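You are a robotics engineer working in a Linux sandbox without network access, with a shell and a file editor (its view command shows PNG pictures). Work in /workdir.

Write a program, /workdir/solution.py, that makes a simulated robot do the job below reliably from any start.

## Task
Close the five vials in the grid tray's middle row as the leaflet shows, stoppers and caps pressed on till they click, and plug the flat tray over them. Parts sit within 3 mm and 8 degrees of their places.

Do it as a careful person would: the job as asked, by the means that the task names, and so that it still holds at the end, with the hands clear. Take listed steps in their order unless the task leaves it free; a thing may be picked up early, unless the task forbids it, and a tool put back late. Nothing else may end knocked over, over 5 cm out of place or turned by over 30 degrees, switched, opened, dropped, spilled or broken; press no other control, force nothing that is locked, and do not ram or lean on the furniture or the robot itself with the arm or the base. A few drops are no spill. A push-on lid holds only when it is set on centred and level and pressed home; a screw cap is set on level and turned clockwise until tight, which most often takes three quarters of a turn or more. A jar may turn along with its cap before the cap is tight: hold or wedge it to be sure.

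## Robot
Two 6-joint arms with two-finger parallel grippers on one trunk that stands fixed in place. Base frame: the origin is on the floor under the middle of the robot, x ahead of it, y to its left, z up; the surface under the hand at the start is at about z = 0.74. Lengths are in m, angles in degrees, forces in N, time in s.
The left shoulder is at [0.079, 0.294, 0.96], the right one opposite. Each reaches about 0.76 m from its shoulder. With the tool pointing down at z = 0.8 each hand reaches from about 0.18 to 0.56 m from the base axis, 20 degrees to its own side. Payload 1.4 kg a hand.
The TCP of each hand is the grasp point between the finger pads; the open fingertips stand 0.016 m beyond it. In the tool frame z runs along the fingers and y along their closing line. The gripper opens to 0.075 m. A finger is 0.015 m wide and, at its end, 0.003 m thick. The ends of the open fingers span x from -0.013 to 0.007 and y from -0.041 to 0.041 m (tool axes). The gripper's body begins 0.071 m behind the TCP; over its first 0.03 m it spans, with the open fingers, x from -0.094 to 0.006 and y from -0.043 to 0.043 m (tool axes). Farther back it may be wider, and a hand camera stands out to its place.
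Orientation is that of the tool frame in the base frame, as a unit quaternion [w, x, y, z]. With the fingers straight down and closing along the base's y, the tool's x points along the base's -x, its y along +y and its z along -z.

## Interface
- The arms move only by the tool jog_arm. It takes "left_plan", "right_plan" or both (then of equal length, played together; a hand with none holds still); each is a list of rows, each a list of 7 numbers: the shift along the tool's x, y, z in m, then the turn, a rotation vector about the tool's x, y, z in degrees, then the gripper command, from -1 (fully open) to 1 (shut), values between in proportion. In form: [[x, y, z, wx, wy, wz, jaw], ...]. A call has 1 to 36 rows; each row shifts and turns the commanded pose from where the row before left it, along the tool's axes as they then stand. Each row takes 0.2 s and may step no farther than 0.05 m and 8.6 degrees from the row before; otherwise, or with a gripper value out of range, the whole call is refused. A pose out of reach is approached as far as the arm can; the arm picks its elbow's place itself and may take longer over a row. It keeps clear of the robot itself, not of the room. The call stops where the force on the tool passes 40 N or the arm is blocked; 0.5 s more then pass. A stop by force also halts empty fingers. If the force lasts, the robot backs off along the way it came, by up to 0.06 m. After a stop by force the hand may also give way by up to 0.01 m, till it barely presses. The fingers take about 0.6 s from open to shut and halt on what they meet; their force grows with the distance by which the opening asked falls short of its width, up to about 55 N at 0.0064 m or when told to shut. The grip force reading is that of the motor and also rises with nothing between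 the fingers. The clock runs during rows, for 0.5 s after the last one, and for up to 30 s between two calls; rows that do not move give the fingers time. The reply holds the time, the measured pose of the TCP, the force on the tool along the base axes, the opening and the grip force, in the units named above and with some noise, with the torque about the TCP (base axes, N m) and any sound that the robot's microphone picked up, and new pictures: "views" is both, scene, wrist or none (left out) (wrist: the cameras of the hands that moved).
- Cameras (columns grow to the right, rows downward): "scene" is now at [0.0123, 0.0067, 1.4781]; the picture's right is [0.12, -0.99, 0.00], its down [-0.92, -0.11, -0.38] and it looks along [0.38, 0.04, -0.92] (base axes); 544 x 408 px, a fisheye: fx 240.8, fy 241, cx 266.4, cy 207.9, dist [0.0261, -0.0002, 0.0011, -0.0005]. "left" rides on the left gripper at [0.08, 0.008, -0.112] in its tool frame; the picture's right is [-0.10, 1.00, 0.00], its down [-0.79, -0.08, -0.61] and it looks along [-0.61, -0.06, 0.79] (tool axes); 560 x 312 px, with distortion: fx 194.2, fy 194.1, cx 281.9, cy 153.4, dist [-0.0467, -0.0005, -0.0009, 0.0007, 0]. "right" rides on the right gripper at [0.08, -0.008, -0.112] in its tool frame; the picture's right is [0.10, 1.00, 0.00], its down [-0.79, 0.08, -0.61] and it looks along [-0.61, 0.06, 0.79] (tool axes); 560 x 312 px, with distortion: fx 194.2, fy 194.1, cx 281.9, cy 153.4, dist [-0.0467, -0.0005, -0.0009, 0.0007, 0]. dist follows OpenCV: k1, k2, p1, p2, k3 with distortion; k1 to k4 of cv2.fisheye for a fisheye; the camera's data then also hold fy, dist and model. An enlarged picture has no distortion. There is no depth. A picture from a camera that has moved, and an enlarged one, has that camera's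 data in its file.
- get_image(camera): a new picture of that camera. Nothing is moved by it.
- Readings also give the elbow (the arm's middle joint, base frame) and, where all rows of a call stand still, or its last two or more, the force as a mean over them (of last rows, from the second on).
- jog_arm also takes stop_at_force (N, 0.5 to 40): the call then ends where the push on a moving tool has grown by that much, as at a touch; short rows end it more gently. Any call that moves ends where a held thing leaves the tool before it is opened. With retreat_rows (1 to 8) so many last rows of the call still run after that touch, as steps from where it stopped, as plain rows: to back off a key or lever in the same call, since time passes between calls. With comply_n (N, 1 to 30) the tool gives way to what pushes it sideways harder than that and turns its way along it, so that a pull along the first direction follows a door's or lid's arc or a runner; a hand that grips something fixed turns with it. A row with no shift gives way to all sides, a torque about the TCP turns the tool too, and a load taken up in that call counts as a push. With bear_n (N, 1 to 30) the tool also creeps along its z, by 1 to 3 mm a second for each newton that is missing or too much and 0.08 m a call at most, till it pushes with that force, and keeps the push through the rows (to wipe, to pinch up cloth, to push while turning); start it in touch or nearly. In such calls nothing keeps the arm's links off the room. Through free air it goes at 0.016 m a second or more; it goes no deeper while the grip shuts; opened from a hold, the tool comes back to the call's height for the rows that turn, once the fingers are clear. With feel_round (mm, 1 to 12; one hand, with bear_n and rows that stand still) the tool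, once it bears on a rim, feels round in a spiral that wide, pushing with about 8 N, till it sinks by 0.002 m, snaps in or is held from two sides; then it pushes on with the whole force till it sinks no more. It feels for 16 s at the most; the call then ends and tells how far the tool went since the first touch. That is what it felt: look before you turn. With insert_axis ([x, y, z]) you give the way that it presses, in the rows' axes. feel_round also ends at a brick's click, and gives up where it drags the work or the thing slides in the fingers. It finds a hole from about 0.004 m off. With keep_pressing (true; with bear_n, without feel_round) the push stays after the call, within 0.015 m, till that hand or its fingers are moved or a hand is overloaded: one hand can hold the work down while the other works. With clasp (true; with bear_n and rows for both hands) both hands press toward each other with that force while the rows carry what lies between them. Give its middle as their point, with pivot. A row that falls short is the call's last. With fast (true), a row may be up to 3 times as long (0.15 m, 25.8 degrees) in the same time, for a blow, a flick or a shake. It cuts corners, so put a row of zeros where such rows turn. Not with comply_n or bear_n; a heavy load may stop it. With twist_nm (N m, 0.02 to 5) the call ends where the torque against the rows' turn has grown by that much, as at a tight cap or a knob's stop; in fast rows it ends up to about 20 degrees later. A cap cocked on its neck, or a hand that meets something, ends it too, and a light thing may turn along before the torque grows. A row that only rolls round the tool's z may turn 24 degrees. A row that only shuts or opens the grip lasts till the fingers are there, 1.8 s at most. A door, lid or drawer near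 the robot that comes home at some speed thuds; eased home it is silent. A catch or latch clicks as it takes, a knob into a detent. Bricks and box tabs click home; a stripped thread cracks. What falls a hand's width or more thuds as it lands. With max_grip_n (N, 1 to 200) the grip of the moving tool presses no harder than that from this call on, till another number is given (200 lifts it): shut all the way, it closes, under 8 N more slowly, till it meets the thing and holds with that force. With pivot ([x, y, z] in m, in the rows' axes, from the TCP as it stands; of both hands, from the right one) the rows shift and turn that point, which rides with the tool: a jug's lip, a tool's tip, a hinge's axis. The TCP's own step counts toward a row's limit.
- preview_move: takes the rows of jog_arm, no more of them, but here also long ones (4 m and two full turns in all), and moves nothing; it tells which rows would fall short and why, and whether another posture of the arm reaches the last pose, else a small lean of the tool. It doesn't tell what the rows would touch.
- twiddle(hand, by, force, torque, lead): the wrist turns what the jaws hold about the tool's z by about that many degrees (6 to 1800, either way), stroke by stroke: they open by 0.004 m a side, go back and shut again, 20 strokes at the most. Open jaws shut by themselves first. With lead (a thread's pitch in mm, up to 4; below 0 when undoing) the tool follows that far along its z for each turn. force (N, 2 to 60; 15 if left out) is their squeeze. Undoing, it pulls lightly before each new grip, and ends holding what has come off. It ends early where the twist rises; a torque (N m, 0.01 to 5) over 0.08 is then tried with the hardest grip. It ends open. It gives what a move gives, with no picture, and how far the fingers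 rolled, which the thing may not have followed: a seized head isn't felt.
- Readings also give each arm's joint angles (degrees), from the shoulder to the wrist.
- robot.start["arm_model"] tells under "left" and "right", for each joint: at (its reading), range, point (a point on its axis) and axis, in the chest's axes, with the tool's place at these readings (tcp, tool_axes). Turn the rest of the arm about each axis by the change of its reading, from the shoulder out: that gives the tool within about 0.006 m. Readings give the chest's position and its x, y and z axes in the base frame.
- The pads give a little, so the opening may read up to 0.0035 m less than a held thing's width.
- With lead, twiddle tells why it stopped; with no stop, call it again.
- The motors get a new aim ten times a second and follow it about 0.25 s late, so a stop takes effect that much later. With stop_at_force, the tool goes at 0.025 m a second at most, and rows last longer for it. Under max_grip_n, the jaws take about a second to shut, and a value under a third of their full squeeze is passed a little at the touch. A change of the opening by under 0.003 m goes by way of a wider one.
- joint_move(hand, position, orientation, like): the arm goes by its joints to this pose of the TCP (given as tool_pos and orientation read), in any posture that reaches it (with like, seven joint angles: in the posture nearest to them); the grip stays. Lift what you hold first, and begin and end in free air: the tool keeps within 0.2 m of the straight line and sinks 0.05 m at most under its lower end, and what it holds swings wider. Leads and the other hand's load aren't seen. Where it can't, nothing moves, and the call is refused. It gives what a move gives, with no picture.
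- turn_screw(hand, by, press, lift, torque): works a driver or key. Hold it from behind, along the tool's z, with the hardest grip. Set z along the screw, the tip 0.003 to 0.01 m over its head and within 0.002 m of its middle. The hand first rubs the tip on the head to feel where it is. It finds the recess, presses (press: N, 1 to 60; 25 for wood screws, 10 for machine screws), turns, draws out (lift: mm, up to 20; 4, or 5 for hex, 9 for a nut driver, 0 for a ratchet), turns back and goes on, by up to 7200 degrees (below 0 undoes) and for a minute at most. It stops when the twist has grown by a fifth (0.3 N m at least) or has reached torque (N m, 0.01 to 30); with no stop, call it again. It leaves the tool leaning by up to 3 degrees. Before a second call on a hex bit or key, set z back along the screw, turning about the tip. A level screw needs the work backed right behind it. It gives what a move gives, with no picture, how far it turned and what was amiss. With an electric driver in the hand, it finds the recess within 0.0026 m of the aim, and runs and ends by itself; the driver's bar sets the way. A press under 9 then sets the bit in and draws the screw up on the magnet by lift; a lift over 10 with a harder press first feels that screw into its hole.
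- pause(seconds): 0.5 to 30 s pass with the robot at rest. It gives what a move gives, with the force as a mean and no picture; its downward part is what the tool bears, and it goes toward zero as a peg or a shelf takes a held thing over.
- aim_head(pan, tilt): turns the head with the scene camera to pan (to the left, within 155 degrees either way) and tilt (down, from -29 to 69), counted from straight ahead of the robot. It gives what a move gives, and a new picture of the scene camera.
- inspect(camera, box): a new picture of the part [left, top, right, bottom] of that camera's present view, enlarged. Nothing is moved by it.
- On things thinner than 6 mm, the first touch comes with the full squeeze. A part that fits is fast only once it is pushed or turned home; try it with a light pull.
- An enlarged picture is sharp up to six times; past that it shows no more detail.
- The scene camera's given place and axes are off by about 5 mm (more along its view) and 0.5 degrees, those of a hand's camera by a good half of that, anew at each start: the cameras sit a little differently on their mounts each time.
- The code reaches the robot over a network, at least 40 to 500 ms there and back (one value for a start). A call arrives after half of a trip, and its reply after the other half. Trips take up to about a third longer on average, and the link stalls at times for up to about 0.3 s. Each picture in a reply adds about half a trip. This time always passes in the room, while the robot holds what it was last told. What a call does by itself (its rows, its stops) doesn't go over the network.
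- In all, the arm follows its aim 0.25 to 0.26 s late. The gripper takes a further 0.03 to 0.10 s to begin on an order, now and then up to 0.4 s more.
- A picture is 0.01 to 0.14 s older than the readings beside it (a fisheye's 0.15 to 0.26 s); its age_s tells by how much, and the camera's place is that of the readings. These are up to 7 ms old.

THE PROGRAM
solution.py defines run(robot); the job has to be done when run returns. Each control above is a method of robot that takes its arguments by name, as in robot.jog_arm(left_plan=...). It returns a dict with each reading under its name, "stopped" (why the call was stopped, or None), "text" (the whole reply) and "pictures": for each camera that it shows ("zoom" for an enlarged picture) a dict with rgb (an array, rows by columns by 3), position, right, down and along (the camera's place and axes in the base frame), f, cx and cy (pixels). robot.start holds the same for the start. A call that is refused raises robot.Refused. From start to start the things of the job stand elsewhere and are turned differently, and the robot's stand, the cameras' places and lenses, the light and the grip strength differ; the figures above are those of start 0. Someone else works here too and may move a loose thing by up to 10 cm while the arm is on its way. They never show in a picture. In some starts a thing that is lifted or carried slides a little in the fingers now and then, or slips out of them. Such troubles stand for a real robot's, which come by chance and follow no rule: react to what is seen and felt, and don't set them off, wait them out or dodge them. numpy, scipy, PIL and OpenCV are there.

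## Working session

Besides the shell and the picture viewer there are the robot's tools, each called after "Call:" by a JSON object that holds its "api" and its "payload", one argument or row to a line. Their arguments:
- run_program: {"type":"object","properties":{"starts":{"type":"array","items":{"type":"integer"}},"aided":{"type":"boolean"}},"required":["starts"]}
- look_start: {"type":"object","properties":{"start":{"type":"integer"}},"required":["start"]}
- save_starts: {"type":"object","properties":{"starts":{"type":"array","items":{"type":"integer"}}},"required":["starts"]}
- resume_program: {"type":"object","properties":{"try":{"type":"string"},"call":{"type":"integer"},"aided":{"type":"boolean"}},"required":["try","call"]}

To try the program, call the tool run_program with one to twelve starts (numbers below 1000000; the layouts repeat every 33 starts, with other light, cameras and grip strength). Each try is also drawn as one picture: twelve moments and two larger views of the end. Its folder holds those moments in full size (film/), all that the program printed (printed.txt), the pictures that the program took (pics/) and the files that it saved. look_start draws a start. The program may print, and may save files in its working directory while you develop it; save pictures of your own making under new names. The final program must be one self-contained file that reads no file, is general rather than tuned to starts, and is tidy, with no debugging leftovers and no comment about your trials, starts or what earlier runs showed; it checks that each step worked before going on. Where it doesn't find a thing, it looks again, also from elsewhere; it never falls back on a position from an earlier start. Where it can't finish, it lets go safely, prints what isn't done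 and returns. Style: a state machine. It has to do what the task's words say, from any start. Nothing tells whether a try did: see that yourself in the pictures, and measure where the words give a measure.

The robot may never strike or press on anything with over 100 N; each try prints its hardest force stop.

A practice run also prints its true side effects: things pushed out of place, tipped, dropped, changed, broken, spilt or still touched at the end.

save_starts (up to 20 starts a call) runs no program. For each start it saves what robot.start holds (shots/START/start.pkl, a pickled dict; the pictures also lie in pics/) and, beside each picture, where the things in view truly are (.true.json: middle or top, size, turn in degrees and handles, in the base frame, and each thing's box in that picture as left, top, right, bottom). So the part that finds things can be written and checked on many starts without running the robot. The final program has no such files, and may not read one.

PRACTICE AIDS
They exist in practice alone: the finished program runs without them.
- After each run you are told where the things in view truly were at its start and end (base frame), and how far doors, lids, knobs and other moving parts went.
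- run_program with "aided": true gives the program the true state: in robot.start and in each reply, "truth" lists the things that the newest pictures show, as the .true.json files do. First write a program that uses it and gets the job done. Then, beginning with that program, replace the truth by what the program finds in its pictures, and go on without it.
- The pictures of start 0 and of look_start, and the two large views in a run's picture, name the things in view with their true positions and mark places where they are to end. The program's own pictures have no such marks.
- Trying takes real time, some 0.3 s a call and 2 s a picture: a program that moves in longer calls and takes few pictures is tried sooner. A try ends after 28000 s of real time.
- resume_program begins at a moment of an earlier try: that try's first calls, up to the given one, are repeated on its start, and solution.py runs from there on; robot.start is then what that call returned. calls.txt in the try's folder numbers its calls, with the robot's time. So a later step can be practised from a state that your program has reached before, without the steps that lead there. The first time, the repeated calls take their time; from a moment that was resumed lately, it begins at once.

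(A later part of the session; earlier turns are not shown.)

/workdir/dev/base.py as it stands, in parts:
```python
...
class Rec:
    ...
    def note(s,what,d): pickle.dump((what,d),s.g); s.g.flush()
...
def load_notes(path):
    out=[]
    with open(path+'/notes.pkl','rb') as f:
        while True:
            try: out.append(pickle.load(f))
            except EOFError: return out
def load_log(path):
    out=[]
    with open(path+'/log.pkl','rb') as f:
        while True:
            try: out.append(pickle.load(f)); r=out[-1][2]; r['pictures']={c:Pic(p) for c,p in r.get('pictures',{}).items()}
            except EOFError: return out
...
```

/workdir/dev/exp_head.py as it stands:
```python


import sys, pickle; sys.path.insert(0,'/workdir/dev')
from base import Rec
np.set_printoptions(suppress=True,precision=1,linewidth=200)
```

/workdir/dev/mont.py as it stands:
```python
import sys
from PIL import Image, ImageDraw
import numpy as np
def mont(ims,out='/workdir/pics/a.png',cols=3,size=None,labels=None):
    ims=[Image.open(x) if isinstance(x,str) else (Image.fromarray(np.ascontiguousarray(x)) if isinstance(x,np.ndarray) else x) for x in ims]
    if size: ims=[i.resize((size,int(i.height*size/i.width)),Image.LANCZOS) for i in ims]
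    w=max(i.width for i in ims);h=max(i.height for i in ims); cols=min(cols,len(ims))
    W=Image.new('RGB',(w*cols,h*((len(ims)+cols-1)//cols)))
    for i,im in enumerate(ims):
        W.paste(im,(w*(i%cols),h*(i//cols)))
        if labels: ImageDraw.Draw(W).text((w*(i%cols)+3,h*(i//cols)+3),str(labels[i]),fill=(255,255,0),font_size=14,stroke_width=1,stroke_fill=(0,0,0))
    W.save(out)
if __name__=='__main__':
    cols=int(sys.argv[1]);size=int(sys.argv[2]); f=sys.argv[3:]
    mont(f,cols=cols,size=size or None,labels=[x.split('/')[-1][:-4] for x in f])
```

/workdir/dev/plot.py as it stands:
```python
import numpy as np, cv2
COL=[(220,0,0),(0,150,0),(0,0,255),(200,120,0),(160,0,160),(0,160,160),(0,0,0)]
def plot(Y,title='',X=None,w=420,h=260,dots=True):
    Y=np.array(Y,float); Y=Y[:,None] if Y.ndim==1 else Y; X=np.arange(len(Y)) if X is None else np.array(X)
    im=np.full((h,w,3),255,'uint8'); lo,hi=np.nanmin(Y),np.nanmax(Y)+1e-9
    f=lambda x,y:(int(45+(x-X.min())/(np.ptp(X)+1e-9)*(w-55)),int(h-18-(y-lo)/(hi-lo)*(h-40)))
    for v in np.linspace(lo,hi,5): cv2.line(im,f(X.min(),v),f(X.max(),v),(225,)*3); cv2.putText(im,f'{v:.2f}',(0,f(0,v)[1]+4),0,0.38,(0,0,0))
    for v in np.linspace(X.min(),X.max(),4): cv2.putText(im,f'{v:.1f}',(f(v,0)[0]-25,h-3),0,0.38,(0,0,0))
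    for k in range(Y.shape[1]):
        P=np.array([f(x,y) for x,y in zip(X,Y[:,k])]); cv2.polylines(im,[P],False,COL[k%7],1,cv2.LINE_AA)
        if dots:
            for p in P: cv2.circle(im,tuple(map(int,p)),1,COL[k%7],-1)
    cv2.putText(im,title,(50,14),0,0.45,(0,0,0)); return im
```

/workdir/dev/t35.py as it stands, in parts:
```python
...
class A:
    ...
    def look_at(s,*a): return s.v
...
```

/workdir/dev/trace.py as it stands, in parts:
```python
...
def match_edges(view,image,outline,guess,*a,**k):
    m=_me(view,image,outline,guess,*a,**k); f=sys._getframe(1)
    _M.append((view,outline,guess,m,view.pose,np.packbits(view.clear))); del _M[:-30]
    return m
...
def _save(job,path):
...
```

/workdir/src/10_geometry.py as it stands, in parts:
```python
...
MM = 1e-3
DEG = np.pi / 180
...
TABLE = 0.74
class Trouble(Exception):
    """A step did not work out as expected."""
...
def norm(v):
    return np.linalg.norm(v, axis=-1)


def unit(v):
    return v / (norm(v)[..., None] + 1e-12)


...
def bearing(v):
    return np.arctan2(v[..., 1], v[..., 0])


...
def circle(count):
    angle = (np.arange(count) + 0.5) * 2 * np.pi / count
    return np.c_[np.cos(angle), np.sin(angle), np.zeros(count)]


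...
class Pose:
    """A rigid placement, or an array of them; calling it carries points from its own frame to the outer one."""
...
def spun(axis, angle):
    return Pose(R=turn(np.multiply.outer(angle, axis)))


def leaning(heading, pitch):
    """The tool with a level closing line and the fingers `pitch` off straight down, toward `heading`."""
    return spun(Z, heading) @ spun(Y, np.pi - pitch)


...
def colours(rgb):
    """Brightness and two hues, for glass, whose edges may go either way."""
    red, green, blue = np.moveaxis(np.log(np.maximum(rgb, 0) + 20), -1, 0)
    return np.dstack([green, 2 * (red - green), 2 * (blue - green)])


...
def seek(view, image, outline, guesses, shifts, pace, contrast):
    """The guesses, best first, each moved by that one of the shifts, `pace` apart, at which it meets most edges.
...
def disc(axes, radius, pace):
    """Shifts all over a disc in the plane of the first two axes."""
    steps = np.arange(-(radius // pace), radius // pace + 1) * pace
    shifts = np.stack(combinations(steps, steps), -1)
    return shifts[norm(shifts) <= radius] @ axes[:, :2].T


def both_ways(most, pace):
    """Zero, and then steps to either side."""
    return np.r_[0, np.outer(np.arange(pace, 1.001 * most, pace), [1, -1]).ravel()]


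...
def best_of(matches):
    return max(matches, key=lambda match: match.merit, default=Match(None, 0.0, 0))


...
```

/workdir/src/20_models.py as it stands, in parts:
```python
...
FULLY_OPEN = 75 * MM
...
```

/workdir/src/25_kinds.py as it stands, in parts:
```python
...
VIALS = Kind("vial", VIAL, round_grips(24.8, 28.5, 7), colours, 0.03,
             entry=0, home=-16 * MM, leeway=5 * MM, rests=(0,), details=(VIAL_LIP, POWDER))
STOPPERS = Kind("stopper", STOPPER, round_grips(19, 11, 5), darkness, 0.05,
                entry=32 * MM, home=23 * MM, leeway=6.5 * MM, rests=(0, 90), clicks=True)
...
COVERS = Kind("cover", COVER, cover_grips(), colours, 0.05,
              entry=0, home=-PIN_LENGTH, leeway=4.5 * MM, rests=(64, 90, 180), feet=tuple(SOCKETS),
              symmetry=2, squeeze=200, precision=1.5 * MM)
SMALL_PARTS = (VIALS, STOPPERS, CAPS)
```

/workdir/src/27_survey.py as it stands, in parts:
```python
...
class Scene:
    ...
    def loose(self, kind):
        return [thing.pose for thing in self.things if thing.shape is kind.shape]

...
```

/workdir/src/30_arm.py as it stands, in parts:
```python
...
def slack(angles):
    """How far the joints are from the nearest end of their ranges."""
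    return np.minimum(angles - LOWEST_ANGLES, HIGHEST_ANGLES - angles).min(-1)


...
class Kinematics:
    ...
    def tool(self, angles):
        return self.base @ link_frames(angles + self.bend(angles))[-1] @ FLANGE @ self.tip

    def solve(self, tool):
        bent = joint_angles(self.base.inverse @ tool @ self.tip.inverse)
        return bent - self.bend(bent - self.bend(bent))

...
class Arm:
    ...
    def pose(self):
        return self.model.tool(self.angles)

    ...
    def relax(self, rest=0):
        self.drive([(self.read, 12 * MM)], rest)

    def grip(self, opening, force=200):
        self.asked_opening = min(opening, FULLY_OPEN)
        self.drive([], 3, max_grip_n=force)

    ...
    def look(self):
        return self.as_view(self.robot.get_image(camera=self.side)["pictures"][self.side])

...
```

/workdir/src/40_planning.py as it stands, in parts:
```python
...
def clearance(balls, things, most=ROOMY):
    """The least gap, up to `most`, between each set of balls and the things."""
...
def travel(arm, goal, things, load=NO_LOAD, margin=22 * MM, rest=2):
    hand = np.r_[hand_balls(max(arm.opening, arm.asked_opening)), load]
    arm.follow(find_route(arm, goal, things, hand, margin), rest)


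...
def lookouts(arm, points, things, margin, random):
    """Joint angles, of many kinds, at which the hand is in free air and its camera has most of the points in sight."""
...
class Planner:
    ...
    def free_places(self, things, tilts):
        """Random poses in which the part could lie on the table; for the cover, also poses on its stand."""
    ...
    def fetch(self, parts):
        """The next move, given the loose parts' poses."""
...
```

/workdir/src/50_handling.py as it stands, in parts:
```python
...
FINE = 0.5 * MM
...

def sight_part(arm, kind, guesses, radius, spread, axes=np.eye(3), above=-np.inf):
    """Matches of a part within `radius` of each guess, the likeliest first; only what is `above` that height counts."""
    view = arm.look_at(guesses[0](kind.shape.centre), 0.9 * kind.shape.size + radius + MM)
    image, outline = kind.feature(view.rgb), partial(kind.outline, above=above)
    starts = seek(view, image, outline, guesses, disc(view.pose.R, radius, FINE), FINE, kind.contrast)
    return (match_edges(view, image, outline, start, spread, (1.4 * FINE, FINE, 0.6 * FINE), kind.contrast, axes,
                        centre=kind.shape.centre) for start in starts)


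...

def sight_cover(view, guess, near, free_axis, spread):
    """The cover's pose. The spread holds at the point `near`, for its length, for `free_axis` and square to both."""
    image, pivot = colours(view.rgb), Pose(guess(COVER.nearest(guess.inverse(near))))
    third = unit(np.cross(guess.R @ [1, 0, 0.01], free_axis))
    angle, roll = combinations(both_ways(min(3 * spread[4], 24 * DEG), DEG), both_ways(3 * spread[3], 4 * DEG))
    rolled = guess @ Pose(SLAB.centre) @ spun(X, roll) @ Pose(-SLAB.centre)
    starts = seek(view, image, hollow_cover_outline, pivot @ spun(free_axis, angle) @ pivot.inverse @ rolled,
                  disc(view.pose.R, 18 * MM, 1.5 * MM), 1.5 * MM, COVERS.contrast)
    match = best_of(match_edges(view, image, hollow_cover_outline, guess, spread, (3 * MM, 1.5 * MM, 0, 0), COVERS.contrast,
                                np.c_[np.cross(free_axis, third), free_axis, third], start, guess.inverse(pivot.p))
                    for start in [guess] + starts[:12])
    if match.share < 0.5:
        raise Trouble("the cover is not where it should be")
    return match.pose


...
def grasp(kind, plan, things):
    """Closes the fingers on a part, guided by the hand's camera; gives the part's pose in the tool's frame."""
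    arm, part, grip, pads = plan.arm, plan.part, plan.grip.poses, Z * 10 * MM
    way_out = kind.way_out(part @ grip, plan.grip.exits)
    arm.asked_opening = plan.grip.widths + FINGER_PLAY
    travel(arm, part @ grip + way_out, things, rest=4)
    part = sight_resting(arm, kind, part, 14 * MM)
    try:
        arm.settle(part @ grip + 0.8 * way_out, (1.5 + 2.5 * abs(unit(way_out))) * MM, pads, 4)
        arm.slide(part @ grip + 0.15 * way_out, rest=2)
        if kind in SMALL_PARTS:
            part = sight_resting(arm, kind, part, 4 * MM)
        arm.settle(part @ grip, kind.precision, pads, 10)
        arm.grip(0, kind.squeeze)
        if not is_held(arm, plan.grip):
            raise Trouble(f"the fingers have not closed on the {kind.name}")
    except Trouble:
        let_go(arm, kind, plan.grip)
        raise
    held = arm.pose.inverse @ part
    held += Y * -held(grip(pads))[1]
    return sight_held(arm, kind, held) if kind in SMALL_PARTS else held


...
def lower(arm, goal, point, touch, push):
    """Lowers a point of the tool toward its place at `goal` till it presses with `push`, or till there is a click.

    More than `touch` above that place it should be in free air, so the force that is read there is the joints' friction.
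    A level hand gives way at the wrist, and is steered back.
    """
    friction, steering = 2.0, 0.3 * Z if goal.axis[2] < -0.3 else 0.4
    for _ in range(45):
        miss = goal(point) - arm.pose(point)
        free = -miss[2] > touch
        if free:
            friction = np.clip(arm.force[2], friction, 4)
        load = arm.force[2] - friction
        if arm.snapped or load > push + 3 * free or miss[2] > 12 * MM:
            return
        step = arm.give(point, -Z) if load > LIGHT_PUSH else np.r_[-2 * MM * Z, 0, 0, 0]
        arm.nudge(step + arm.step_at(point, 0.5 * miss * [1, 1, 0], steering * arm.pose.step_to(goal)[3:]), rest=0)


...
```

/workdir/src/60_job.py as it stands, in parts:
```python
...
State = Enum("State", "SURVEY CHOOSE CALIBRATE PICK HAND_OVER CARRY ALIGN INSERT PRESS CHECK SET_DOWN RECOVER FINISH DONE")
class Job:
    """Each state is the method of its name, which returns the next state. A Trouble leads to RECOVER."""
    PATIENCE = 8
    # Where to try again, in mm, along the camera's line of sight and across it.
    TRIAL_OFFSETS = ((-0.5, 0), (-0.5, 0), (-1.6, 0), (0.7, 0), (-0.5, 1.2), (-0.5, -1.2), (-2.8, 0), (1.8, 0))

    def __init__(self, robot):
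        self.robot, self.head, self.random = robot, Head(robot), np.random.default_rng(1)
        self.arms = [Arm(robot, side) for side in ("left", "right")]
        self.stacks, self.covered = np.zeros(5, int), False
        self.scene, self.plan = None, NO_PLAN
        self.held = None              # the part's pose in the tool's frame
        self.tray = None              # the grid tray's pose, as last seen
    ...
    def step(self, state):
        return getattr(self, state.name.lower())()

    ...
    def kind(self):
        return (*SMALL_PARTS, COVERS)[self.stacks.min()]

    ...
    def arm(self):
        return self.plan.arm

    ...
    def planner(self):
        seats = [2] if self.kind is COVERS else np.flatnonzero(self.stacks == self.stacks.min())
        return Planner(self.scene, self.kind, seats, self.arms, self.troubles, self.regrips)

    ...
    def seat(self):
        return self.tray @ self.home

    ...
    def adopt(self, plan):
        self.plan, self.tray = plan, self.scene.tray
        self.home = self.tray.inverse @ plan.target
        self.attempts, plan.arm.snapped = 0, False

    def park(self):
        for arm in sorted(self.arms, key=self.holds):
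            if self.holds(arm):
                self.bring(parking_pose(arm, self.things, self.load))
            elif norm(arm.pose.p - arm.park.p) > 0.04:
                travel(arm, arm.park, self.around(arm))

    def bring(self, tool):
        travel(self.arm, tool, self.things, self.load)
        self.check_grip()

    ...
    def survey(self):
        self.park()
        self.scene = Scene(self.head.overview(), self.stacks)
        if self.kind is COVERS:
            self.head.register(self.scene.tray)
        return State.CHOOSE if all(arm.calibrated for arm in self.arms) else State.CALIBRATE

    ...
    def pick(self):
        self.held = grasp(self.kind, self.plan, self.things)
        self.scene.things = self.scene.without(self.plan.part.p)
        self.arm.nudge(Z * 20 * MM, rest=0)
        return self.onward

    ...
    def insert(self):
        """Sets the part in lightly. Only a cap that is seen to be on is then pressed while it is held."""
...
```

```bash
cd /workdir && export OMP_NUM_THREADS=1 OPENBLAS_NUM_THREADS=1 && cat dev/ed.py && cat > /tmp/e.py <<'EOF'
import sys; sys.path.insert(0,'dev')
from ed import *
f='src/50_handling.py'
s=open(f).read()
a=s.index('def sight_part('); b=s.index('def sight_cover(')
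s=s[:a]+'''def close_view(arm, kind, pose, radius):
    return arm.look_at(pose(kind.shape.centre), 0.9 * kind.shape.size + radius + MM)


def seek_part(view, kind, guesses, radius, above=-np.inf):
    """The guesses, the likeliest first, each moved by `radius` at most; only what is `above` that height counts."""
    return seek(view, kind.feature(view.rgb), partial(kind.outline, above=above), guesses,
                disc(view.pose.R, radius, FINE), FINE, kind.contrast)


def fit_part(view, image, kind, guesses, spread, axes=np.eye(3), above=-np.inf):
    return best_of(match_edges(view, image, partial(kind.outline, above=above), guess, spread,
                               (1.4 * FINE, FINE, 0.6 * FINE), kind.contrast, axes, centre=kind.shape.centre)
                   for guess in guesses)


def sight_resting(arm, kind, guess, radius):
    if kind is COVERS:
        return sight_cover(arm.look(), guess, arm.pose.p, Z, [2 * MM, 3 * MM, 3 * MM, 0.04, 0.02, 0.02])
    view = close_view(arm, kind, guess, radius)
    guesses = seek_part(view, kind, guess + np.outer(both_ways(12 * MM, 3 * MM), unit(guess.p - view.pose.p)), radius)
    match = fit_part(view, kind.feature(view.rgb), kind, guesses, [0.02, 0.02, 0.012, 0.01, 0.01, 1e-4])
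    if match.share < 0.5:
        raise Trouble(f"the {kind.name} is not where it was seen")
    return match.pose


def sight_held(arm, kind, held):
    """The part's pose in the tool's frame; it turns most easily about the pads' closing line."""
    view = close_view(arm, kind, arm.pose @ held, 5 * MM)
    middle = view.tool @ Pose(held(kind.shape.centre))
    along = unit(middle.p - view.pose.p)
    across = unit(np.cross(along, view.tool.R[:, 0]))
    guesses = middle @ spun(Y, both_ways(24 * DEG, 2 * DEG)) @ middle.inverse @ view.tool @ held
    match = fit_part(view, colours(view.rgb), kind, [guesses[0], seek_part(view, kind, guesses, 5 * MM)[0]],
                     [0.01, 0.002, 0.0015, 0.005, 0.05, 0.005], np.c_[np.cross(across, along), across, along])
    return view.tool.inverse @ match.pose if match.share > 0.45 else held


def sight_seated(arm, kind, seat):
    """How far the part is from home, or None if it is not to be seen there."""
    view = close_view(arm, kind, seat, 6 * MM)
    above = (kind.entry - kind.home if kind in (VIALS, STOPPERS) else 0) - MM
    match = fit_part(view, kind.feature(view.rgb), kind, seek_part(view, kind, seat[None], 6 * MM, above),
                     [0.003, 0.003, 0.015, 0.05, 0.05, 1e-4], above=above)
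    return norm(match.pose(kind.shape.centre) - seat(kind.shape.centre)) if match.share > 0.4 else None


'''+s[b:]
s=s.replace('''    held += Y * -held(grip(pads))[1]
    return sight_held(arm, kind, held) if kind in SMALL_PARTS else held
''','''    return held + Y * -held(grip(pads))[1]
''')
s=s.replace('''    A level hand gives way at the wrist, and is steered back.
''','''    A level hand gives way at the wrist, and is steered back. A stretched arm skids, a millimetre or so for each newton.
''')
s=s.replace("load = arm.force[2] - friction\n","load = max(arm.force[2] - friction, norm(miss[:2]) / MM * (miss[2] > -MM))\n")
open(f,'w').write(s)
f='src/60_job.py'
s=open(f).read()
s=s.replace("((-0.5, 0), (-0.5, 0), (-1.6, 0), (0.7, 0), (-0.5, 1.2), (-0.5, -1.2), (-2.8, 0), (1.8, 0))","((0, 0), (0, 0), (-1.1, 0), (1.1, 0), (0, 1.2), (0, -1.2), (-2.2, 0), (2.2, 0))")
open(f,'w').write(s)
EOF
python3 /tmp/e.py && sed -i 's/getattr(f,.share.,0)/0/' dev/t35.py && python3 dev/t35.py
cat > /tmp/x.py <<'EOF'
import sys; sys.path.insert(0,'/workdir/dev')
from env import *
L=load_log('runs/024_start19')
ims=[];lab=[]
for n in list(range(1,14))+list(range(790,803)):
    if L[n][0]=='inspect' and L[n][1]['camera']=='scene': ims.append(L[n][2]['pictures']['zoom']['rgb']); lab.append(str(n))
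mont([ims[4],ims[-2]],cols=2,size=700,labels=[lab[4],lab[-2]])
EOF
python3 /tmp/x.py
```

```text
def sub(path,*pairs):
    s=open(path).read()
    for a,b in zip(pairs[::2],pairs[1::2]):
        assert s.count(a)==1,(s.count(a),a)
        s=s.replace(a,b)
    open(path,'w').write(s)
def between(path,a,b,new):
    s=open(path).read(); i=s.index(a); j=s.index(b,i) if b else len(s)
    open(path,'w').write(s[:i]+new+s[j:])
    024_start11 97 insert [-1.83  0.47  0.68  0.31  1.    0.  ]
    024_start19 93 insert [-2.02 -0.02  0.36  0.91  1.    0.  ]
    024_start6 203 insert [-2.02  0.07  0.58 -0.63  1.    0.  ]
vial align  53 mean [-0.08  0.25 -0.1   0.13] sd [0.53 0.44 0.45 0.48] max [1.16 1.32 1.6  1.36] share 0.00 min 0.00
vial insert 51 mean [-0.92  0.23  0.28 -0.01] sd [0.65 0.48 0.38 0.63] max [2.02 1.14 0.94 1.38] share 0.00 min 0.00
    024_start11 345 align [ 1.79  0.66 -1.17 -0.08  0.    0.  ]
    024_start11 462 align [ 1.59 -0.31 -1.19  1.19  0.    0.  ]
    024_start6 478 insert [1.65 2.26 1.93 0.11 1.   0.  ]
stopper align  105 mean [ 0.27  0.45 -0.53 -0.09] sd [0.51 0.51 0.41 0.75] max [1.79 1.58 1.49 2.32] share 0.00 min 0.00
stopper insert 77 mean [ 0.07  0.47 -0.17 -0.3 ] sd [0.59 0.65 0.5  0.72] max [1.65 2.26 1.93 2.86] share 0.00 min 0.00
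cap align  48 mean [-0.08  0.15 -0.41  0.38] sd [0.6  0.49 0.43 0.87] max [1.2  1.56 1.62 2.1 ] share 0.00 min 0.00
cap insert 45 mean [-0.11  0.08 -0.3  -0.1 ] sd [0.59 0.45 0.3  0.53] max [1.18 1.65 0.89 1.43] share 0.00 min 0.00
```

View /workdir/pics/a.png

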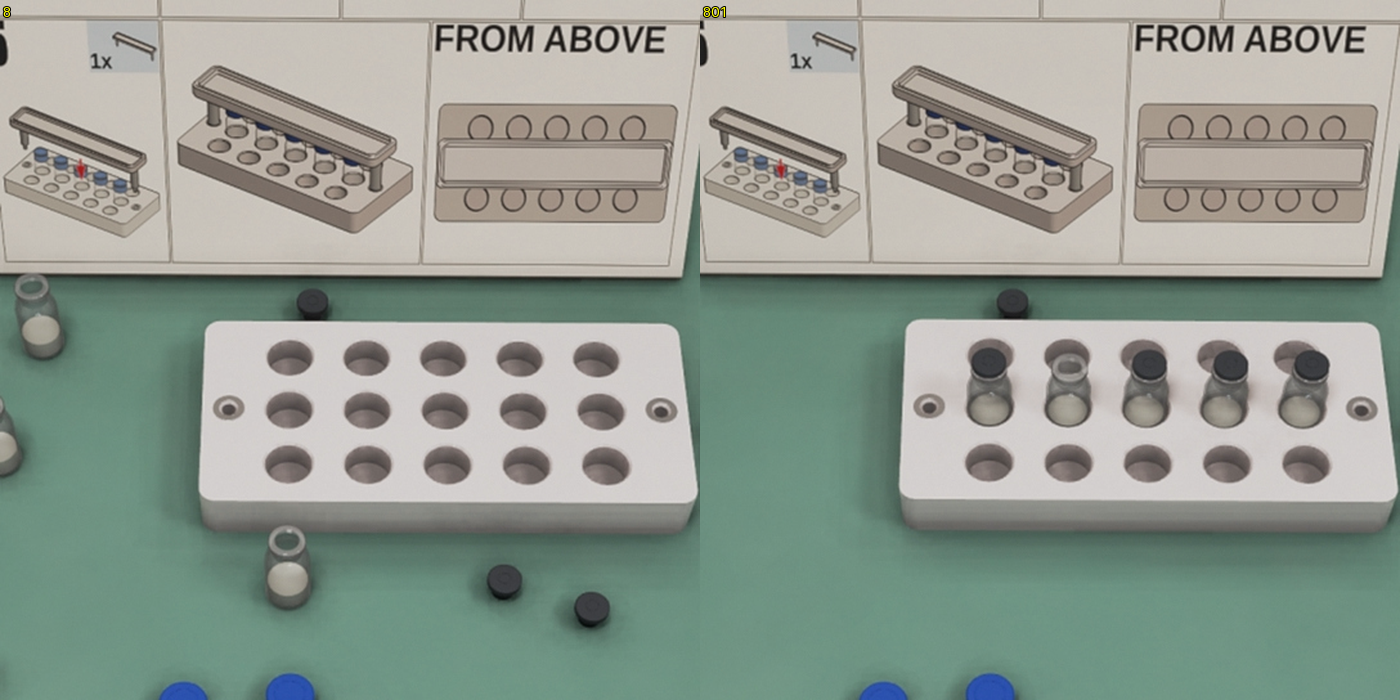

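```bash
cd /workdir && export OMP_NUM_THREADS=1 OPENBLAS_NUM_THREADS=1 && for r in runs/016_* runs/018_start0 runs/019_* runs/024_*; do echo -n "$r: "; grep 'seen \[' $r/printed.txt | sed 's/.*seen \[\(.\), \(.\), \(.\), \(.\)\].*/\1\2\3\4/' | uniq | tr '\n' ' '; echo; done; cat dev/t11.py
```

```text
runs/016_start2: 5551 4551 3551 2551 1551 0551 0451 0351 0251 0151 0051 0041 0031 0021 0011 0001 
runs/016_start4: 5551 4551 3551 2551 1551 0551 0451 0351 0251 0151 0051 0041 0031 0021 0011 0001 
runs/018_start0: 5551 4551 3551 2551 1551 0551 0451 0351 0251 0151 0051 0041 0031 0021 0011 0001 
runs/019_start1: 5551 4551 3551 2551 1551 0551 0451 0351 0251 0151 0051 0041 0031 0021 0011 
runs/019_start10: 5551 4551 3551 2551 1551 0551 0451 0351 0251 0151 0051 0041 0031 0021 0011 0001 
runs/019_start14: 5551 4551 3551 2551 1551 0551 0451 0351 0251 0151 0051 0041 0031 0021 0011 0001 
runs/019_start16: 5551 4551 3551 2551 1551 0551 0451 0351 0251 0151 0051 0041 0031 0021 0010 0000 
runs/019_start3: 5551 4551 3551 2551 1551 0551 0451 0351 0251 0151 0051 0041 0031 0021 0011 0001 
runs/019_start5: 5551 4551 3551 2551 1551 0551 0451 0351 0251 0151 0051 0041 0031 0021 0011 0001 
runs/019_start7: 5551 4551 3551 2551 1551 0551 0451 0351 0251 0151 0051 0151 0051 0041 0031 0021 0011 0001 
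runs/024_start11: 5551 4551 3551 2551 1551 0551 0451 0351 0251 0151 0051 0041 0031 0021 0011 0001 
runs/024_start12: 5551 4551 3551 2551 1551 0551 0451 0351 0251 0151 0051 0041 0031 0021 0010 0001 
runs/024_start13: 5551 4551 3551 2551 1551 0551 0451 0351 0251 0151 0051 
runs/024_start15: 5551 4551 3551 2551 1551 0551 0451 0351 0251 0151 0051 0041 0031 0021 0011 0001 
runs/024_start17: 5551 4551 3551 2551 1551 0551 0451 0351 0251 0151 0051 0041 0031 0021 0011 0001 0000 
runs/024_start18: 5551 4551 3551 2551 1551 0551 0451 0351 0251 0151 0051 0041 0031 0021 0011 0001 
runs/024_start19: 5551 4551 3551 2551 1551 2551 1551 0551 0451 0351 0251 0151 
runs/024_start6: 5551 4551 3551 2551 1551 0551 0451 0351 0251 0151 0051 0041 0031 0021 0011 0001 
runs/024_start8: 5551 6551 4551 3551 2551 1551 0551 1451 0351 0251 0151 1051 1041 0031 0021 0011 0001 
runs/024_start9: 5551 4551 3551 2551 1551 0551 0451 0351 0251 0151 0051 0041 0031 0021 0011 0001 
"""offline planner: t11.py s|c|cu RUNS  (s: all small parts from the first survey; c: the cover; u: put upside down)"""
from env import *
import time,pickle
from multiprocessing import Pool
class R: pass
def surveys(L):
    return [[View(L[i][2]['pictures']['scene'])]+[View(r['pictures']['zoom']) for n,k,r in L[i+1:i+7]] for i in range(len(L)) if L[i][0]=='aim_head' and L[i+1][0]=='inspect' and i<20]
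def gname(g): return {165:'rim',540:'width'}[round(g.widths*1e4)]
def one(run):
    L=load_log('runs/'+run.split('/')[-1]); R.start=L[0][2]; o=[]
    S=Scene(surveys(L)[0],np.zeros(5)); A=[Arm(R,h) for h in ('left','right')]
    o.append(f'{run.split("/")[-1]} tray {S.tray.p[:2]*1e3}')
    for kind in SMALL_PARTS:
        seats=list(range(5)); out=[]; t0=time.time(); n=0
        while seats and 's' in sys.argv[1] and n<4:
            p=Planner(S,kind,seats,A,0,n).fetch(S.loose(kind))
            out.append(f'{p.arm.side[0]}{p.place}:{p.cost:.1f}/{180-p.grip.poses.tilt/DEG:.0f}')
            S.things=S.without(p.part.p)
            if p.place==ON_TABLE: S.things.append(Thing(kind.shape,p.target)); n+=1
            else:
                seats.remove(p.place); n=0
                if kind is VIALS: S.things.append(Thing(CLOSED_VIAL,S.tray@Pose(HOLES[p.place])))
        S.things=[t for t in S.things if t.shape is not kind.shape]
        if out: o.append(' '.join(['   ',kind.name,*out,str(round(time.time()-t0,1))]))
    if 'c' in sys.argv[1]:
        S.things=[t for t in S.things if t.shape is not CLOSED_VIAL]+[Thing(CLOSED_VIAL,S.tray@Pose(h)) for h in HOLES[:5]]; p=NO_PLAN
        for i in range(4):
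            t0=time.time(); P=Planner(S,COVERS,[2],A,0,i)
            try: p=P.take_over(p.arm,p.grip) if p.place==IN_THE_AIR else P.fetch(S.loose(COVERS))
            except Trouble: o.append('    NONE'); break
            S.things=S.without(p.part.p); a=p.arm; a.read=a.reading(a.model.solve(p.part@p.grip.poses+Z*.02))
            try: route=len(find_route(a,p.target@p.grip.poses+Z*.05*(p.place!=IN_THE_AIR),S.things,np.r_[hand_balls(p.grip.widths),placed(p.grip.poses.inverse,COVER.balls)],.022))
            except Trouble as t: route=t
            q=lambda t:' '.join(str(int(x)) for x in p.arm.model.solve(t@p.grip.poses)/DEG)
            o.append(f'    {p.arm.side[0]} {p.cost:.1f} {p.part.tilt/DEG:.0f}->{p.target.tilt/DEG:.0f} {p.place} {gname(p.grip)} {p.grip.poses(Z*.012)[0]*1e3:.0f} [{q(p.part)}] [{q(p.target)}] {time.time()-t0:.0f}s {route}')
            if p.place==2: break
            if p.place==ON_TABLE: S.things+=[Thing(COVER,p.target)]
            a.read=a.reading(a.model.solve(p.target@p.grip.poses))
    return '\n'.join(o)
if __name__=='__main__':
    with Pool(2) as P:
        for r in P.imap(one,sys.argv[2:]): print(r,flush=True)
```

```bash
cd /workdir && export OMP_NUM_THREADS=1 OPENBLAS_NUM_THREADS=1 && cat dev/build.sh dev/smoke.py && cat > dev/d1.py <<'EOF'
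# experiment: let parts fall from low heights, to get lying parts and pictures of them
def setup(job):
    st=State.SURVEY
    while st is not State.CHOOSE: st=job.step(st)
    rnd=np.random.default_rng(int(job.scene.tray.p[0]*1e4)); spots=[]
    for i,k in enumerate((1,1,1,2,2,2,0,1,2)):
        try:
            job.stacks[:]=k; job.survey()
            parts=[p for p in job.scene.loose(job.kind) if all(norm((p.p-s)[:2])>.04 for _,s in spots)]
            job.adopt(job.planner.fetch(parts)); job.pick(); a=job.arm
            P=job.planner.free_places(job.things,(0,))
            P=[p.p for p in P if norm((p.p-a.base)[:2])<.45 and p.p[0]>.32 and p.p[1]>-.2]
            P.sort(key=lambda p:-clearance(np.r_[p,0][None,None],job.things,.2)[0])
            p=P[0] if i<7 else job.scene.tray(np.array([.115*(1 if i==7 else -1),.035,0]))
            pitch=(45 if i>=7 else [-25,65,-10][i%3])*DEG
            for pitch in pitch+np.r_[0:40:5]*DEG*np.sign(30*DEG-pitch):
                tool=leaning(bearing(p-a.base),pitch)+p+Z*(.03 if i>=7 else .09)
                if slack(a.model.solve(tool))>0: break
            job.bring(tool); a.asked_opening=.05; a.relax(rest=8); job.held=None; spots.append((k,p))
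        except Trouble as t: print('trouble',t)
    job.stacks[:]=0; job.survey()
    seen={}
    for x in (.3,.45,.6):
        for y in (-.3,-.1,.1,.3):
            job.head.look_at(np.array([x,y,TABLE]),.11)
            for t in _R[0].last_truth: seen[t['name'],tuple(t['centre'])]=t
    for t in seen.values():
        if t['name'].split()[-1] in ('vial','stopper','cap') and (t.get('tilt',0)>10 or t['centre'][2]>.77):
            print('FALLEN',t); c=np.array(t['centre']); a=min(job.arms,key=lambda a:norm(a.base-c))
            try:
                if norm(a.pose.p-a.park.p)<.04: job.park()
                O=lookouts(a,c+circle(6)*.03,job.things,.03,rnd); a.asked_opening=FULLY_OPEN
                for o in O[:3]:
                    travel(a,a.model.tool(o),job.things,rest=4); v=a.look(); z=a.look_at(c,.035)
                    _R[0].note('fallen',dict(n=_R[0].n,t=t,wide=(v.pose.p,v.pose.R),zoom=(z.pose.p,z.pose.R),clear=np.packbits(v.clear),zclear=np.packbits(z.clear)))
            except Trouble as e: print('trouble',e)
    job.survey(); _save(job,'job_0_choose.pkl')
    return State.DONE
EOF
dev/build.sh dev/trace.py dev/d1.py && python3 dev/smoke.py 023_start0 40 | tail -3
```

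```text
#!/bin/bash
cd /workdir; cat src/*.py > solution.py
if [ -n "$1" ]; then cat dev/exp_head.py "$@" >> solution.py; fi
python3 -m py_compile solution.py
"""replays a logged run's replies into the built solution till the calls differ"""
import runpy,sys,os,tempfile,numpy as np
sys.path.insert(0,'/workdir/dev')
from base import load_log
L=load_log('/workdir/runs/'+(sys.argv[1] if len(sys.argv)>1 else '016_start4')); N=int(sys.argv[2]) if len(sys.argv)>2 else 60
os.chdir(tempfile.mkdtemp())
class Stop(BaseException): pass
class R:
    start=L[0][2]; i=0
    class Refused(Exception): pass
    def __getattr__(s,n):
        def f(**k):
            s.i+=1
            while s.i<len(L) and L[s.i][0]!=n: s.i+=1
            if s.i>=min(N,len(L)): raise Stop
            r=dict(L[s.i][2]); r['pictures']={c:{**p,'rgb':p['rgb']} for c,p in r['pictures'].items()}; return r
        return f
g=runpy.run_path('/workdir/solution.py')
try: g['run'](R())
except Stop: print('smoke ok')
G=g['run'].__globals__
if '_load' in G:
    import glob; j=G['_load'](sorted(glob.glob('job_*'),key=os.path.getmtime)[-1]); print(j.arms[0].give(np.zeros(3),np.array([0,0,-1.5]))*1e3, os.popen('du -sh .').read())
    return self.as_view(self.robot.get_image(camera=self.side)["pictures"][self.side])
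                        ~~~~~~~~~~~~~~~~~~~~~~~~~~~~~~~~~~~~~~~~~~~~~~~~~~^^^^^^^^^^^
KeyError: 'left'Traceback (most recent call last):
  File "/workdir/dev/smoke.py", line 19, in <module>
    try: g['run'](R())
         ~~~~~~~~^^^^^
  File "/workdir/solution.py", line 1940, in run
    else: _J[0]=Job(robot); st=setup(_J[0])
                               ~~~~~^^^^^^^
  File "/workdir/solution.py", line 1945, in setup
    while st is not State.CHOOSE: st=job.step(st)
                                     ~~~~~~~~^^^^
  File "/workdir/solution.py", line 1558, in step
    return getattr(self, state.name.lower())()
           ~~~~~~~~~~~~~~~~~~~~~~~~~~~~~~~~~^^
  File "/workdir/solution.py", line 1890, in g
    try: r=f(self,*a,**k)
           ~^^^^^^^^^^^^^
  File "/workdir/solution.py", line 1693, in calibrate
    match = find_tray(arm.look(), tray.p, 0.05, [0.05] * 3 + [0.1] * 3)
                      ~~~~~~~~^^
  File "/workdir/solution.py", line 1141, in look
    return self.as_view(self.robot.get_image(camera=self.side)["pictures"][self.side])
                        ~~~~~~~~~~~~~~~~~~~~~~~~~~~~~~~~~~~~~~~~~~~~~~~~~~^^^^^^^^^^^
KeyError: 'left'
```

Call:
{"api": "run_program", "payload": {
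  "starts": [2,5,15],
  "aided": true
}}

```text
start 2: the program ran to its end; ended at 616 s after 314 calls; force stops 0; side effects: close plug2 on the floor; picture: runs/025_start2/film.png
truly, at the start (base frame, m): long white grid tray middle [0.618, 0.019, 0.754], turned 90.0 degrees; powder vial middle [0.518, 0.204, 0.764], turned -33.0 degrees; powder vial middle [0.493, 0.085, 0.764], turned -110.0 degrees; powder vial middle [0.498, -0.019, 0.764], turned -65.0 degrees; powder vial middle [0.442, 0.208, 0.764], turned -113.0 degrees; powder vial middle [0.452, 0.132, 0.764], turned 18.0 degrees; flat white cover tray middle [0.64, -0.275, 0.779], turned 0.0 degrees; long grey stopper middle [0.435, 0.296, 0.746], turned -118.0 degrees; blue vial cap middle [0.518, 0.15, 0.747], turned -21.0 degrees; long grey stopper middle [0.367, 0.097, 0.746], turned -47.0 degrees; blue vial cap middle [0.668, -0.359, 0.747], turned -131.0 degrees; long grey stopper middle [0.395, 0.205, 0.746], turned -175.0 degrees; blue vial cap middle [0.492, -0.085, 0.747], turned 2.0 degrees; long grey stopper middle [0.571, 0.203, 0.746], turned -89.0 degrees; blue vial cap middle [0.464, -0.307, 0.747], turned -141.0 degrees; long grey stopper middle [0.432, 0.056, 0.746], turned 134.0 degrees
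truly, at the end (base frame, m): long white grid tray middle [0.618, 0.019, 0.754], turned 90.0 degrees; powder vial middle [0.518, 0.204, 0.764], turned -33.0 degrees; powder vial middle [0.493, 0.085, 0.764], turned -110.0 degrees; powder vial middle [0.498, -0.019, 0.764], turned -65.0 degrees; powder vial middle [0.434, 0.063, 0.752], turned -118.0 degrees; powder vial middle [0.452, 0.132, 0.764], turned 18.0 degrees; flat white cover tray middle [0.64, -0.275, 0.779], turned 0.0 degrees; long grey stopper middle [0.502, 0.308, 0.746], turned 173.0 degrees; blue vial cap middle [0.518, 0.15, 0.747], turned -21.0 degrees; long grey stopper middle [0.448, 0.276, 0.746], turned -108.0 degrees; blue vial cap middle [0.437, -0.177, 0.747], turned -28.0 degrees; blue vial cap middle [0.492, -0.085, 0.747], turned 2.0 degrees; long grey stopper middle [0.571, 0.203, 0.746], turned -89.0 degrees; blue vial cap middle [0.396, -0.081, 0.747], turned -63.0 degrees; agar dish middle [0.475, -0.545, 0.746], turned 90.0 degrees; agar dish middle [0.475, -0.475, 0.746], turned 90.0 degrees
                                                                                                                                                                                                                                                                                                                                                                                                                                                                                                                                                                                                                                                                                                                                                                                                                                                                                                                                                                                                                                                                                                                                                                                                                                                                                                                                                     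                                                                                                                                                                                                                                                                                                                                                                                                                                                                                                                                                                                                                                                                                                                                                                                                                                                                                                                                                                                                                                                                                                                                                        
END; [0 0 0 0 0]; False; {'pick': 9}; #129 pick: ('the cap is not where it was seen')

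start 5: the program ran to its end; ended at 570 s after 313 calls; force stops 0; side effects: none; picture: runs/025_start5/film.png
truly, at the start (base frame, m): long white grid tray middle [0.478, 0.063, 0.754], turned -91.0 degrees; powder vial middle [0.293, 0.208, 0.764], turned -134.0 degrees; powder vial middle [0.252, 0.338, 0.764], turned -179.0 degrees; powder vial middle [0.285, 0.05, 0.764], turned -20.0 degrees; powder vial middle [0.357, 0.131, 0.764], turned -52.0 degrees; powder vial middle [0.363, 0.071, 0.764], turned -102.0 degrees; flat white cover tray middle [0.49, -0.225, 0.779], turned 0.0 degrees; long grey stopper middle [0.466, 0.233, 0.746], turned -77.0 degrees; blue vial cap middle [0.3, -0.1, 0.747], turned 117.0 degrees; long grey stopper middle [0.512, 0.263, 0.746], turned -75.0 degrees; blue vial cap middle [0.244, -0.289, 0.747], turned 95.0 degrees; long grey stopper middle [0.242, 0.223, 0.746], turned 114.0 degrees; blue vial cap middle [0.252, 0.121, 0.747], turned 128.0 degrees; long grey stopper middle [0.428, 0.231, 0.746], turned -179.0 degrees; blue vial cap middle [0.281, -0.003, 0.747], turned -154.0 degrees; long grey stopper middle [0.359, 0.317, 0.746], turned -73.0 degrees
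truly, at the end (base frame, m): long white grid tray middle [0.478, 0.063, 0.754], turned -91.0 degrees; powder vial middle [0.293, 0.208, 0.764], turned -134.0 degrees; powder vial middle [0.252, 0.338, 0.764], turned -179.0 degrees; powder vial middle [0.332, -0.06, 0.752], turned 127.0 degrees; powder vial middle [0.357, 0.131, 0.764], turned -52.0 degrees; powder vial middle [0.363, 0.071, 0.764], turned -102.0 degrees; flat white cover tray middle [0.49, -0.225, 0.779], turned 0.0 degrees; long grey stopper middle [0.454, 0.175, 0.774], turned -86.0 degrees; blue vial cap middle [0.307, 0.297, 0.747], turned -76.0 degrees; long grey stopper middle [0.47, 0.364, 0.748], turned -91.0 degrees; blue vial cap middle [0.244, -0.289, 0.747], turned 95.0 degrees; long grey stopper middle [0.407, -0.135, 0.746], turned 68.0 degrees; blue vial cap middle [0.32, -0.191, 0.747], turned 50.0 degrees; long grey stopper middle [0.428, 0.231, 0.746], turned -179.0 degrees; blue vial cap middle [0.281, -0.003, 0.747], turned -154.0 degrees; long grey stopper middle [0.41, 0.316, 0.746], turned 9.0 degrees
                                                                                                                                                                                                                                                                                                                                                                                                                                                                                                                                                                                                                                                                                                                                                                                                                                                                                                                                                                                                                                                                                                                                                                                                                                                                                                                                      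                                                                                                                                                                                                                                                                                                                                                                                                                                                                                                                                                                                                                                                                                                                                                                                                                                                                                                                                                                                                                                                                                                                                                                                                                        
END; [0 0 0 0 0]; False; {'pick': 9}

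start 15: the program ran to its end; ended at 558 s after 329 calls; force stops 0; side effects: close cap1 on the floor; picture: runs/025_start15/film.png
truly, at the start (base frame, m): long white grid tray middle [0.59, 0.139, 0.754], turned -85.0 degrees; powder vial middle [0.48, 0.286, 0.764], turned -179.0 degrees; powder vial middle [0.471, 0.385, 0.764], turned -163.0 degrees; powder vial middle [0.463, 0.168, 0.764], turned -83.0 degrees; powder vial middle [0.361, 0.266, 0.764], turned -107.0 degrees; powder vial middle [0.422, 0.344, 0.764], turned -85.0 degrees; flat white cover tray middle [0.584, -0.153, 0.779], turned -177.0 degrees; long grey stopper middle [0.437, 0.445, 0.746], turned -79.0 degrees; blue vial cap middle [0.657, -0.062, 0.747], turned 141.0 degrees; long grey stopper middle [0.349, 0.356, 0.746], turned -25.0 degrees; blue vial cap middle [0.36, 0.044, 0.747], turned 29.0 degrees; long grey stopper middle [0.551, -0.043, 0.746], turned -162.0 degrees; blue vial cap middle [0.341, 0.212, 0.747], turned -47.0 degrees; long grey stopper middle [0.358, -0.003, 0.746], turned 87.0 degrees; blue vial cap middle [0.414, 0.238, 0.747], turned -6.0 degrees; long grey stopper middle [0.422, 0.151, 0.746], turned 95.0 degrees
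truly, at the end (base frame, m): long white grid tray middle [0.59, 0.139, 0.754], turned -85.0 degrees; powder vial middle [0.511, 0.286, 0.752], turned -75.0 degrees; powder vial middle [0.471, 0.385, 0.764], turned -163.0 degrees; powder vial middle [0.488, 0.212, 0.764], turned -87.0 degrees; powder vial middle [0.36, 0.265, 0.764], turned -106.0 degrees; powder vial middle [0.422, 0.344, 0.764], turned -85.0 degrees; flat white cover tray middle [0.584, -0.153, 0.779], turned -177.0 degrees; long grey stopper middle [0.416, 0.15, 0.748], turned -88.0 degrees; blue vial cap middle [0.657, -0.062, 0.747], turned 141.0 degrees; long grey stopper middle [0.558, 0.248, 0.774], turned 38.0 degrees; long grey stopper middle [0.551, -0.043, 0.746], turned -162.0 degrees; blue vial cap middle [0.576, 0.017, 0.775], turned -146.0 degrees; long grey stopper middle [0.386, 0.161, 0.746], turned 161.0 degrees; blue vial cap middle [0.392, 0.286, 0.747], turned 97.0 degrees; long grey stopper middle [0.394, 0.105, 0.746], turned 84.0 degrees; blue vial cap middle [0.344, 0.014, 0.747], turned -101.0 degrees
                                                                                                                                                                                                                                                                                                                                                                                                                                                                                                                                                                                                                                                                                                                                                                                                                                                                                                                                                                                                                                                                                                                                                                                                                                                                                                                                  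                                                                                                                                                                                                                                                                                                                                                                                                                                                                                                                                                                                                                                                                                                                                                                                                                                                                                                                                                                                                                                                                                                                                                                                                                            
END; [0 0 0 0 0]; False; {'pick': 9}
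```

```bash
cd /workdir && export OMP_NUM_THREADS=1 OPENBLAS_NUM_THREADS=1; grep -B3 -A5 '^#12[5-9].*PICK' runs/025_start2/printed.txt | cut -c1-250; cat > /tmp/x.py <<'EOF'
import sys; sys.path.insert(0,'/workdir/dev')
from env import *
ims=[];lab=[]
for r in (2,5,15):
    L=load_log(f'runs/025_start{r}')
    N=[d for w,d in load_notes(f'runs/025_start{r}') if w=='fallen']
    for d in N[::3]:
        ims.append(L[d['n']][2]['pictures']['zoom']['rgb'][:,124:436]); lab.append(f"{r} {d['n']} {d['t'].get('tilt')}")
    if r==2: ims.append(L[128][2]['pictures']['zoom']['rgb'] if L[128][2]['pictures'] else L[129][2]['pictures']['zoom']['rgb']); lab.append('not seen')
mont(ims,cols=7,size=220,labels=lab)
EOF
python3 /tmp/x.py
```

```text
    #112 resting [-0.   0.2 -0.1] [-0.1  0.2  0. ] tilt 0.4 0.99 117
#118 t=247 SURVEY cap [2 2 2 2 2]
   seen [5, 5, 5, 1] tray [613.   17.9 768. ] 90.1
#126 t=252 PICK cap [2 2 2 2 2]
    #129 resting [  8.7   0.4 -18.5] [0. 0. 0.] tilt 0.0 0.0 0
trouble the cap is not where it was seen
#129 t=268 SURVEY cap [2 2 2 2 2]
   seen [5, 5, 5, 1] tray [613.   17.9 768. ] 90.1
#137 t=276 PICK cap [2 2 2 2 2]
```

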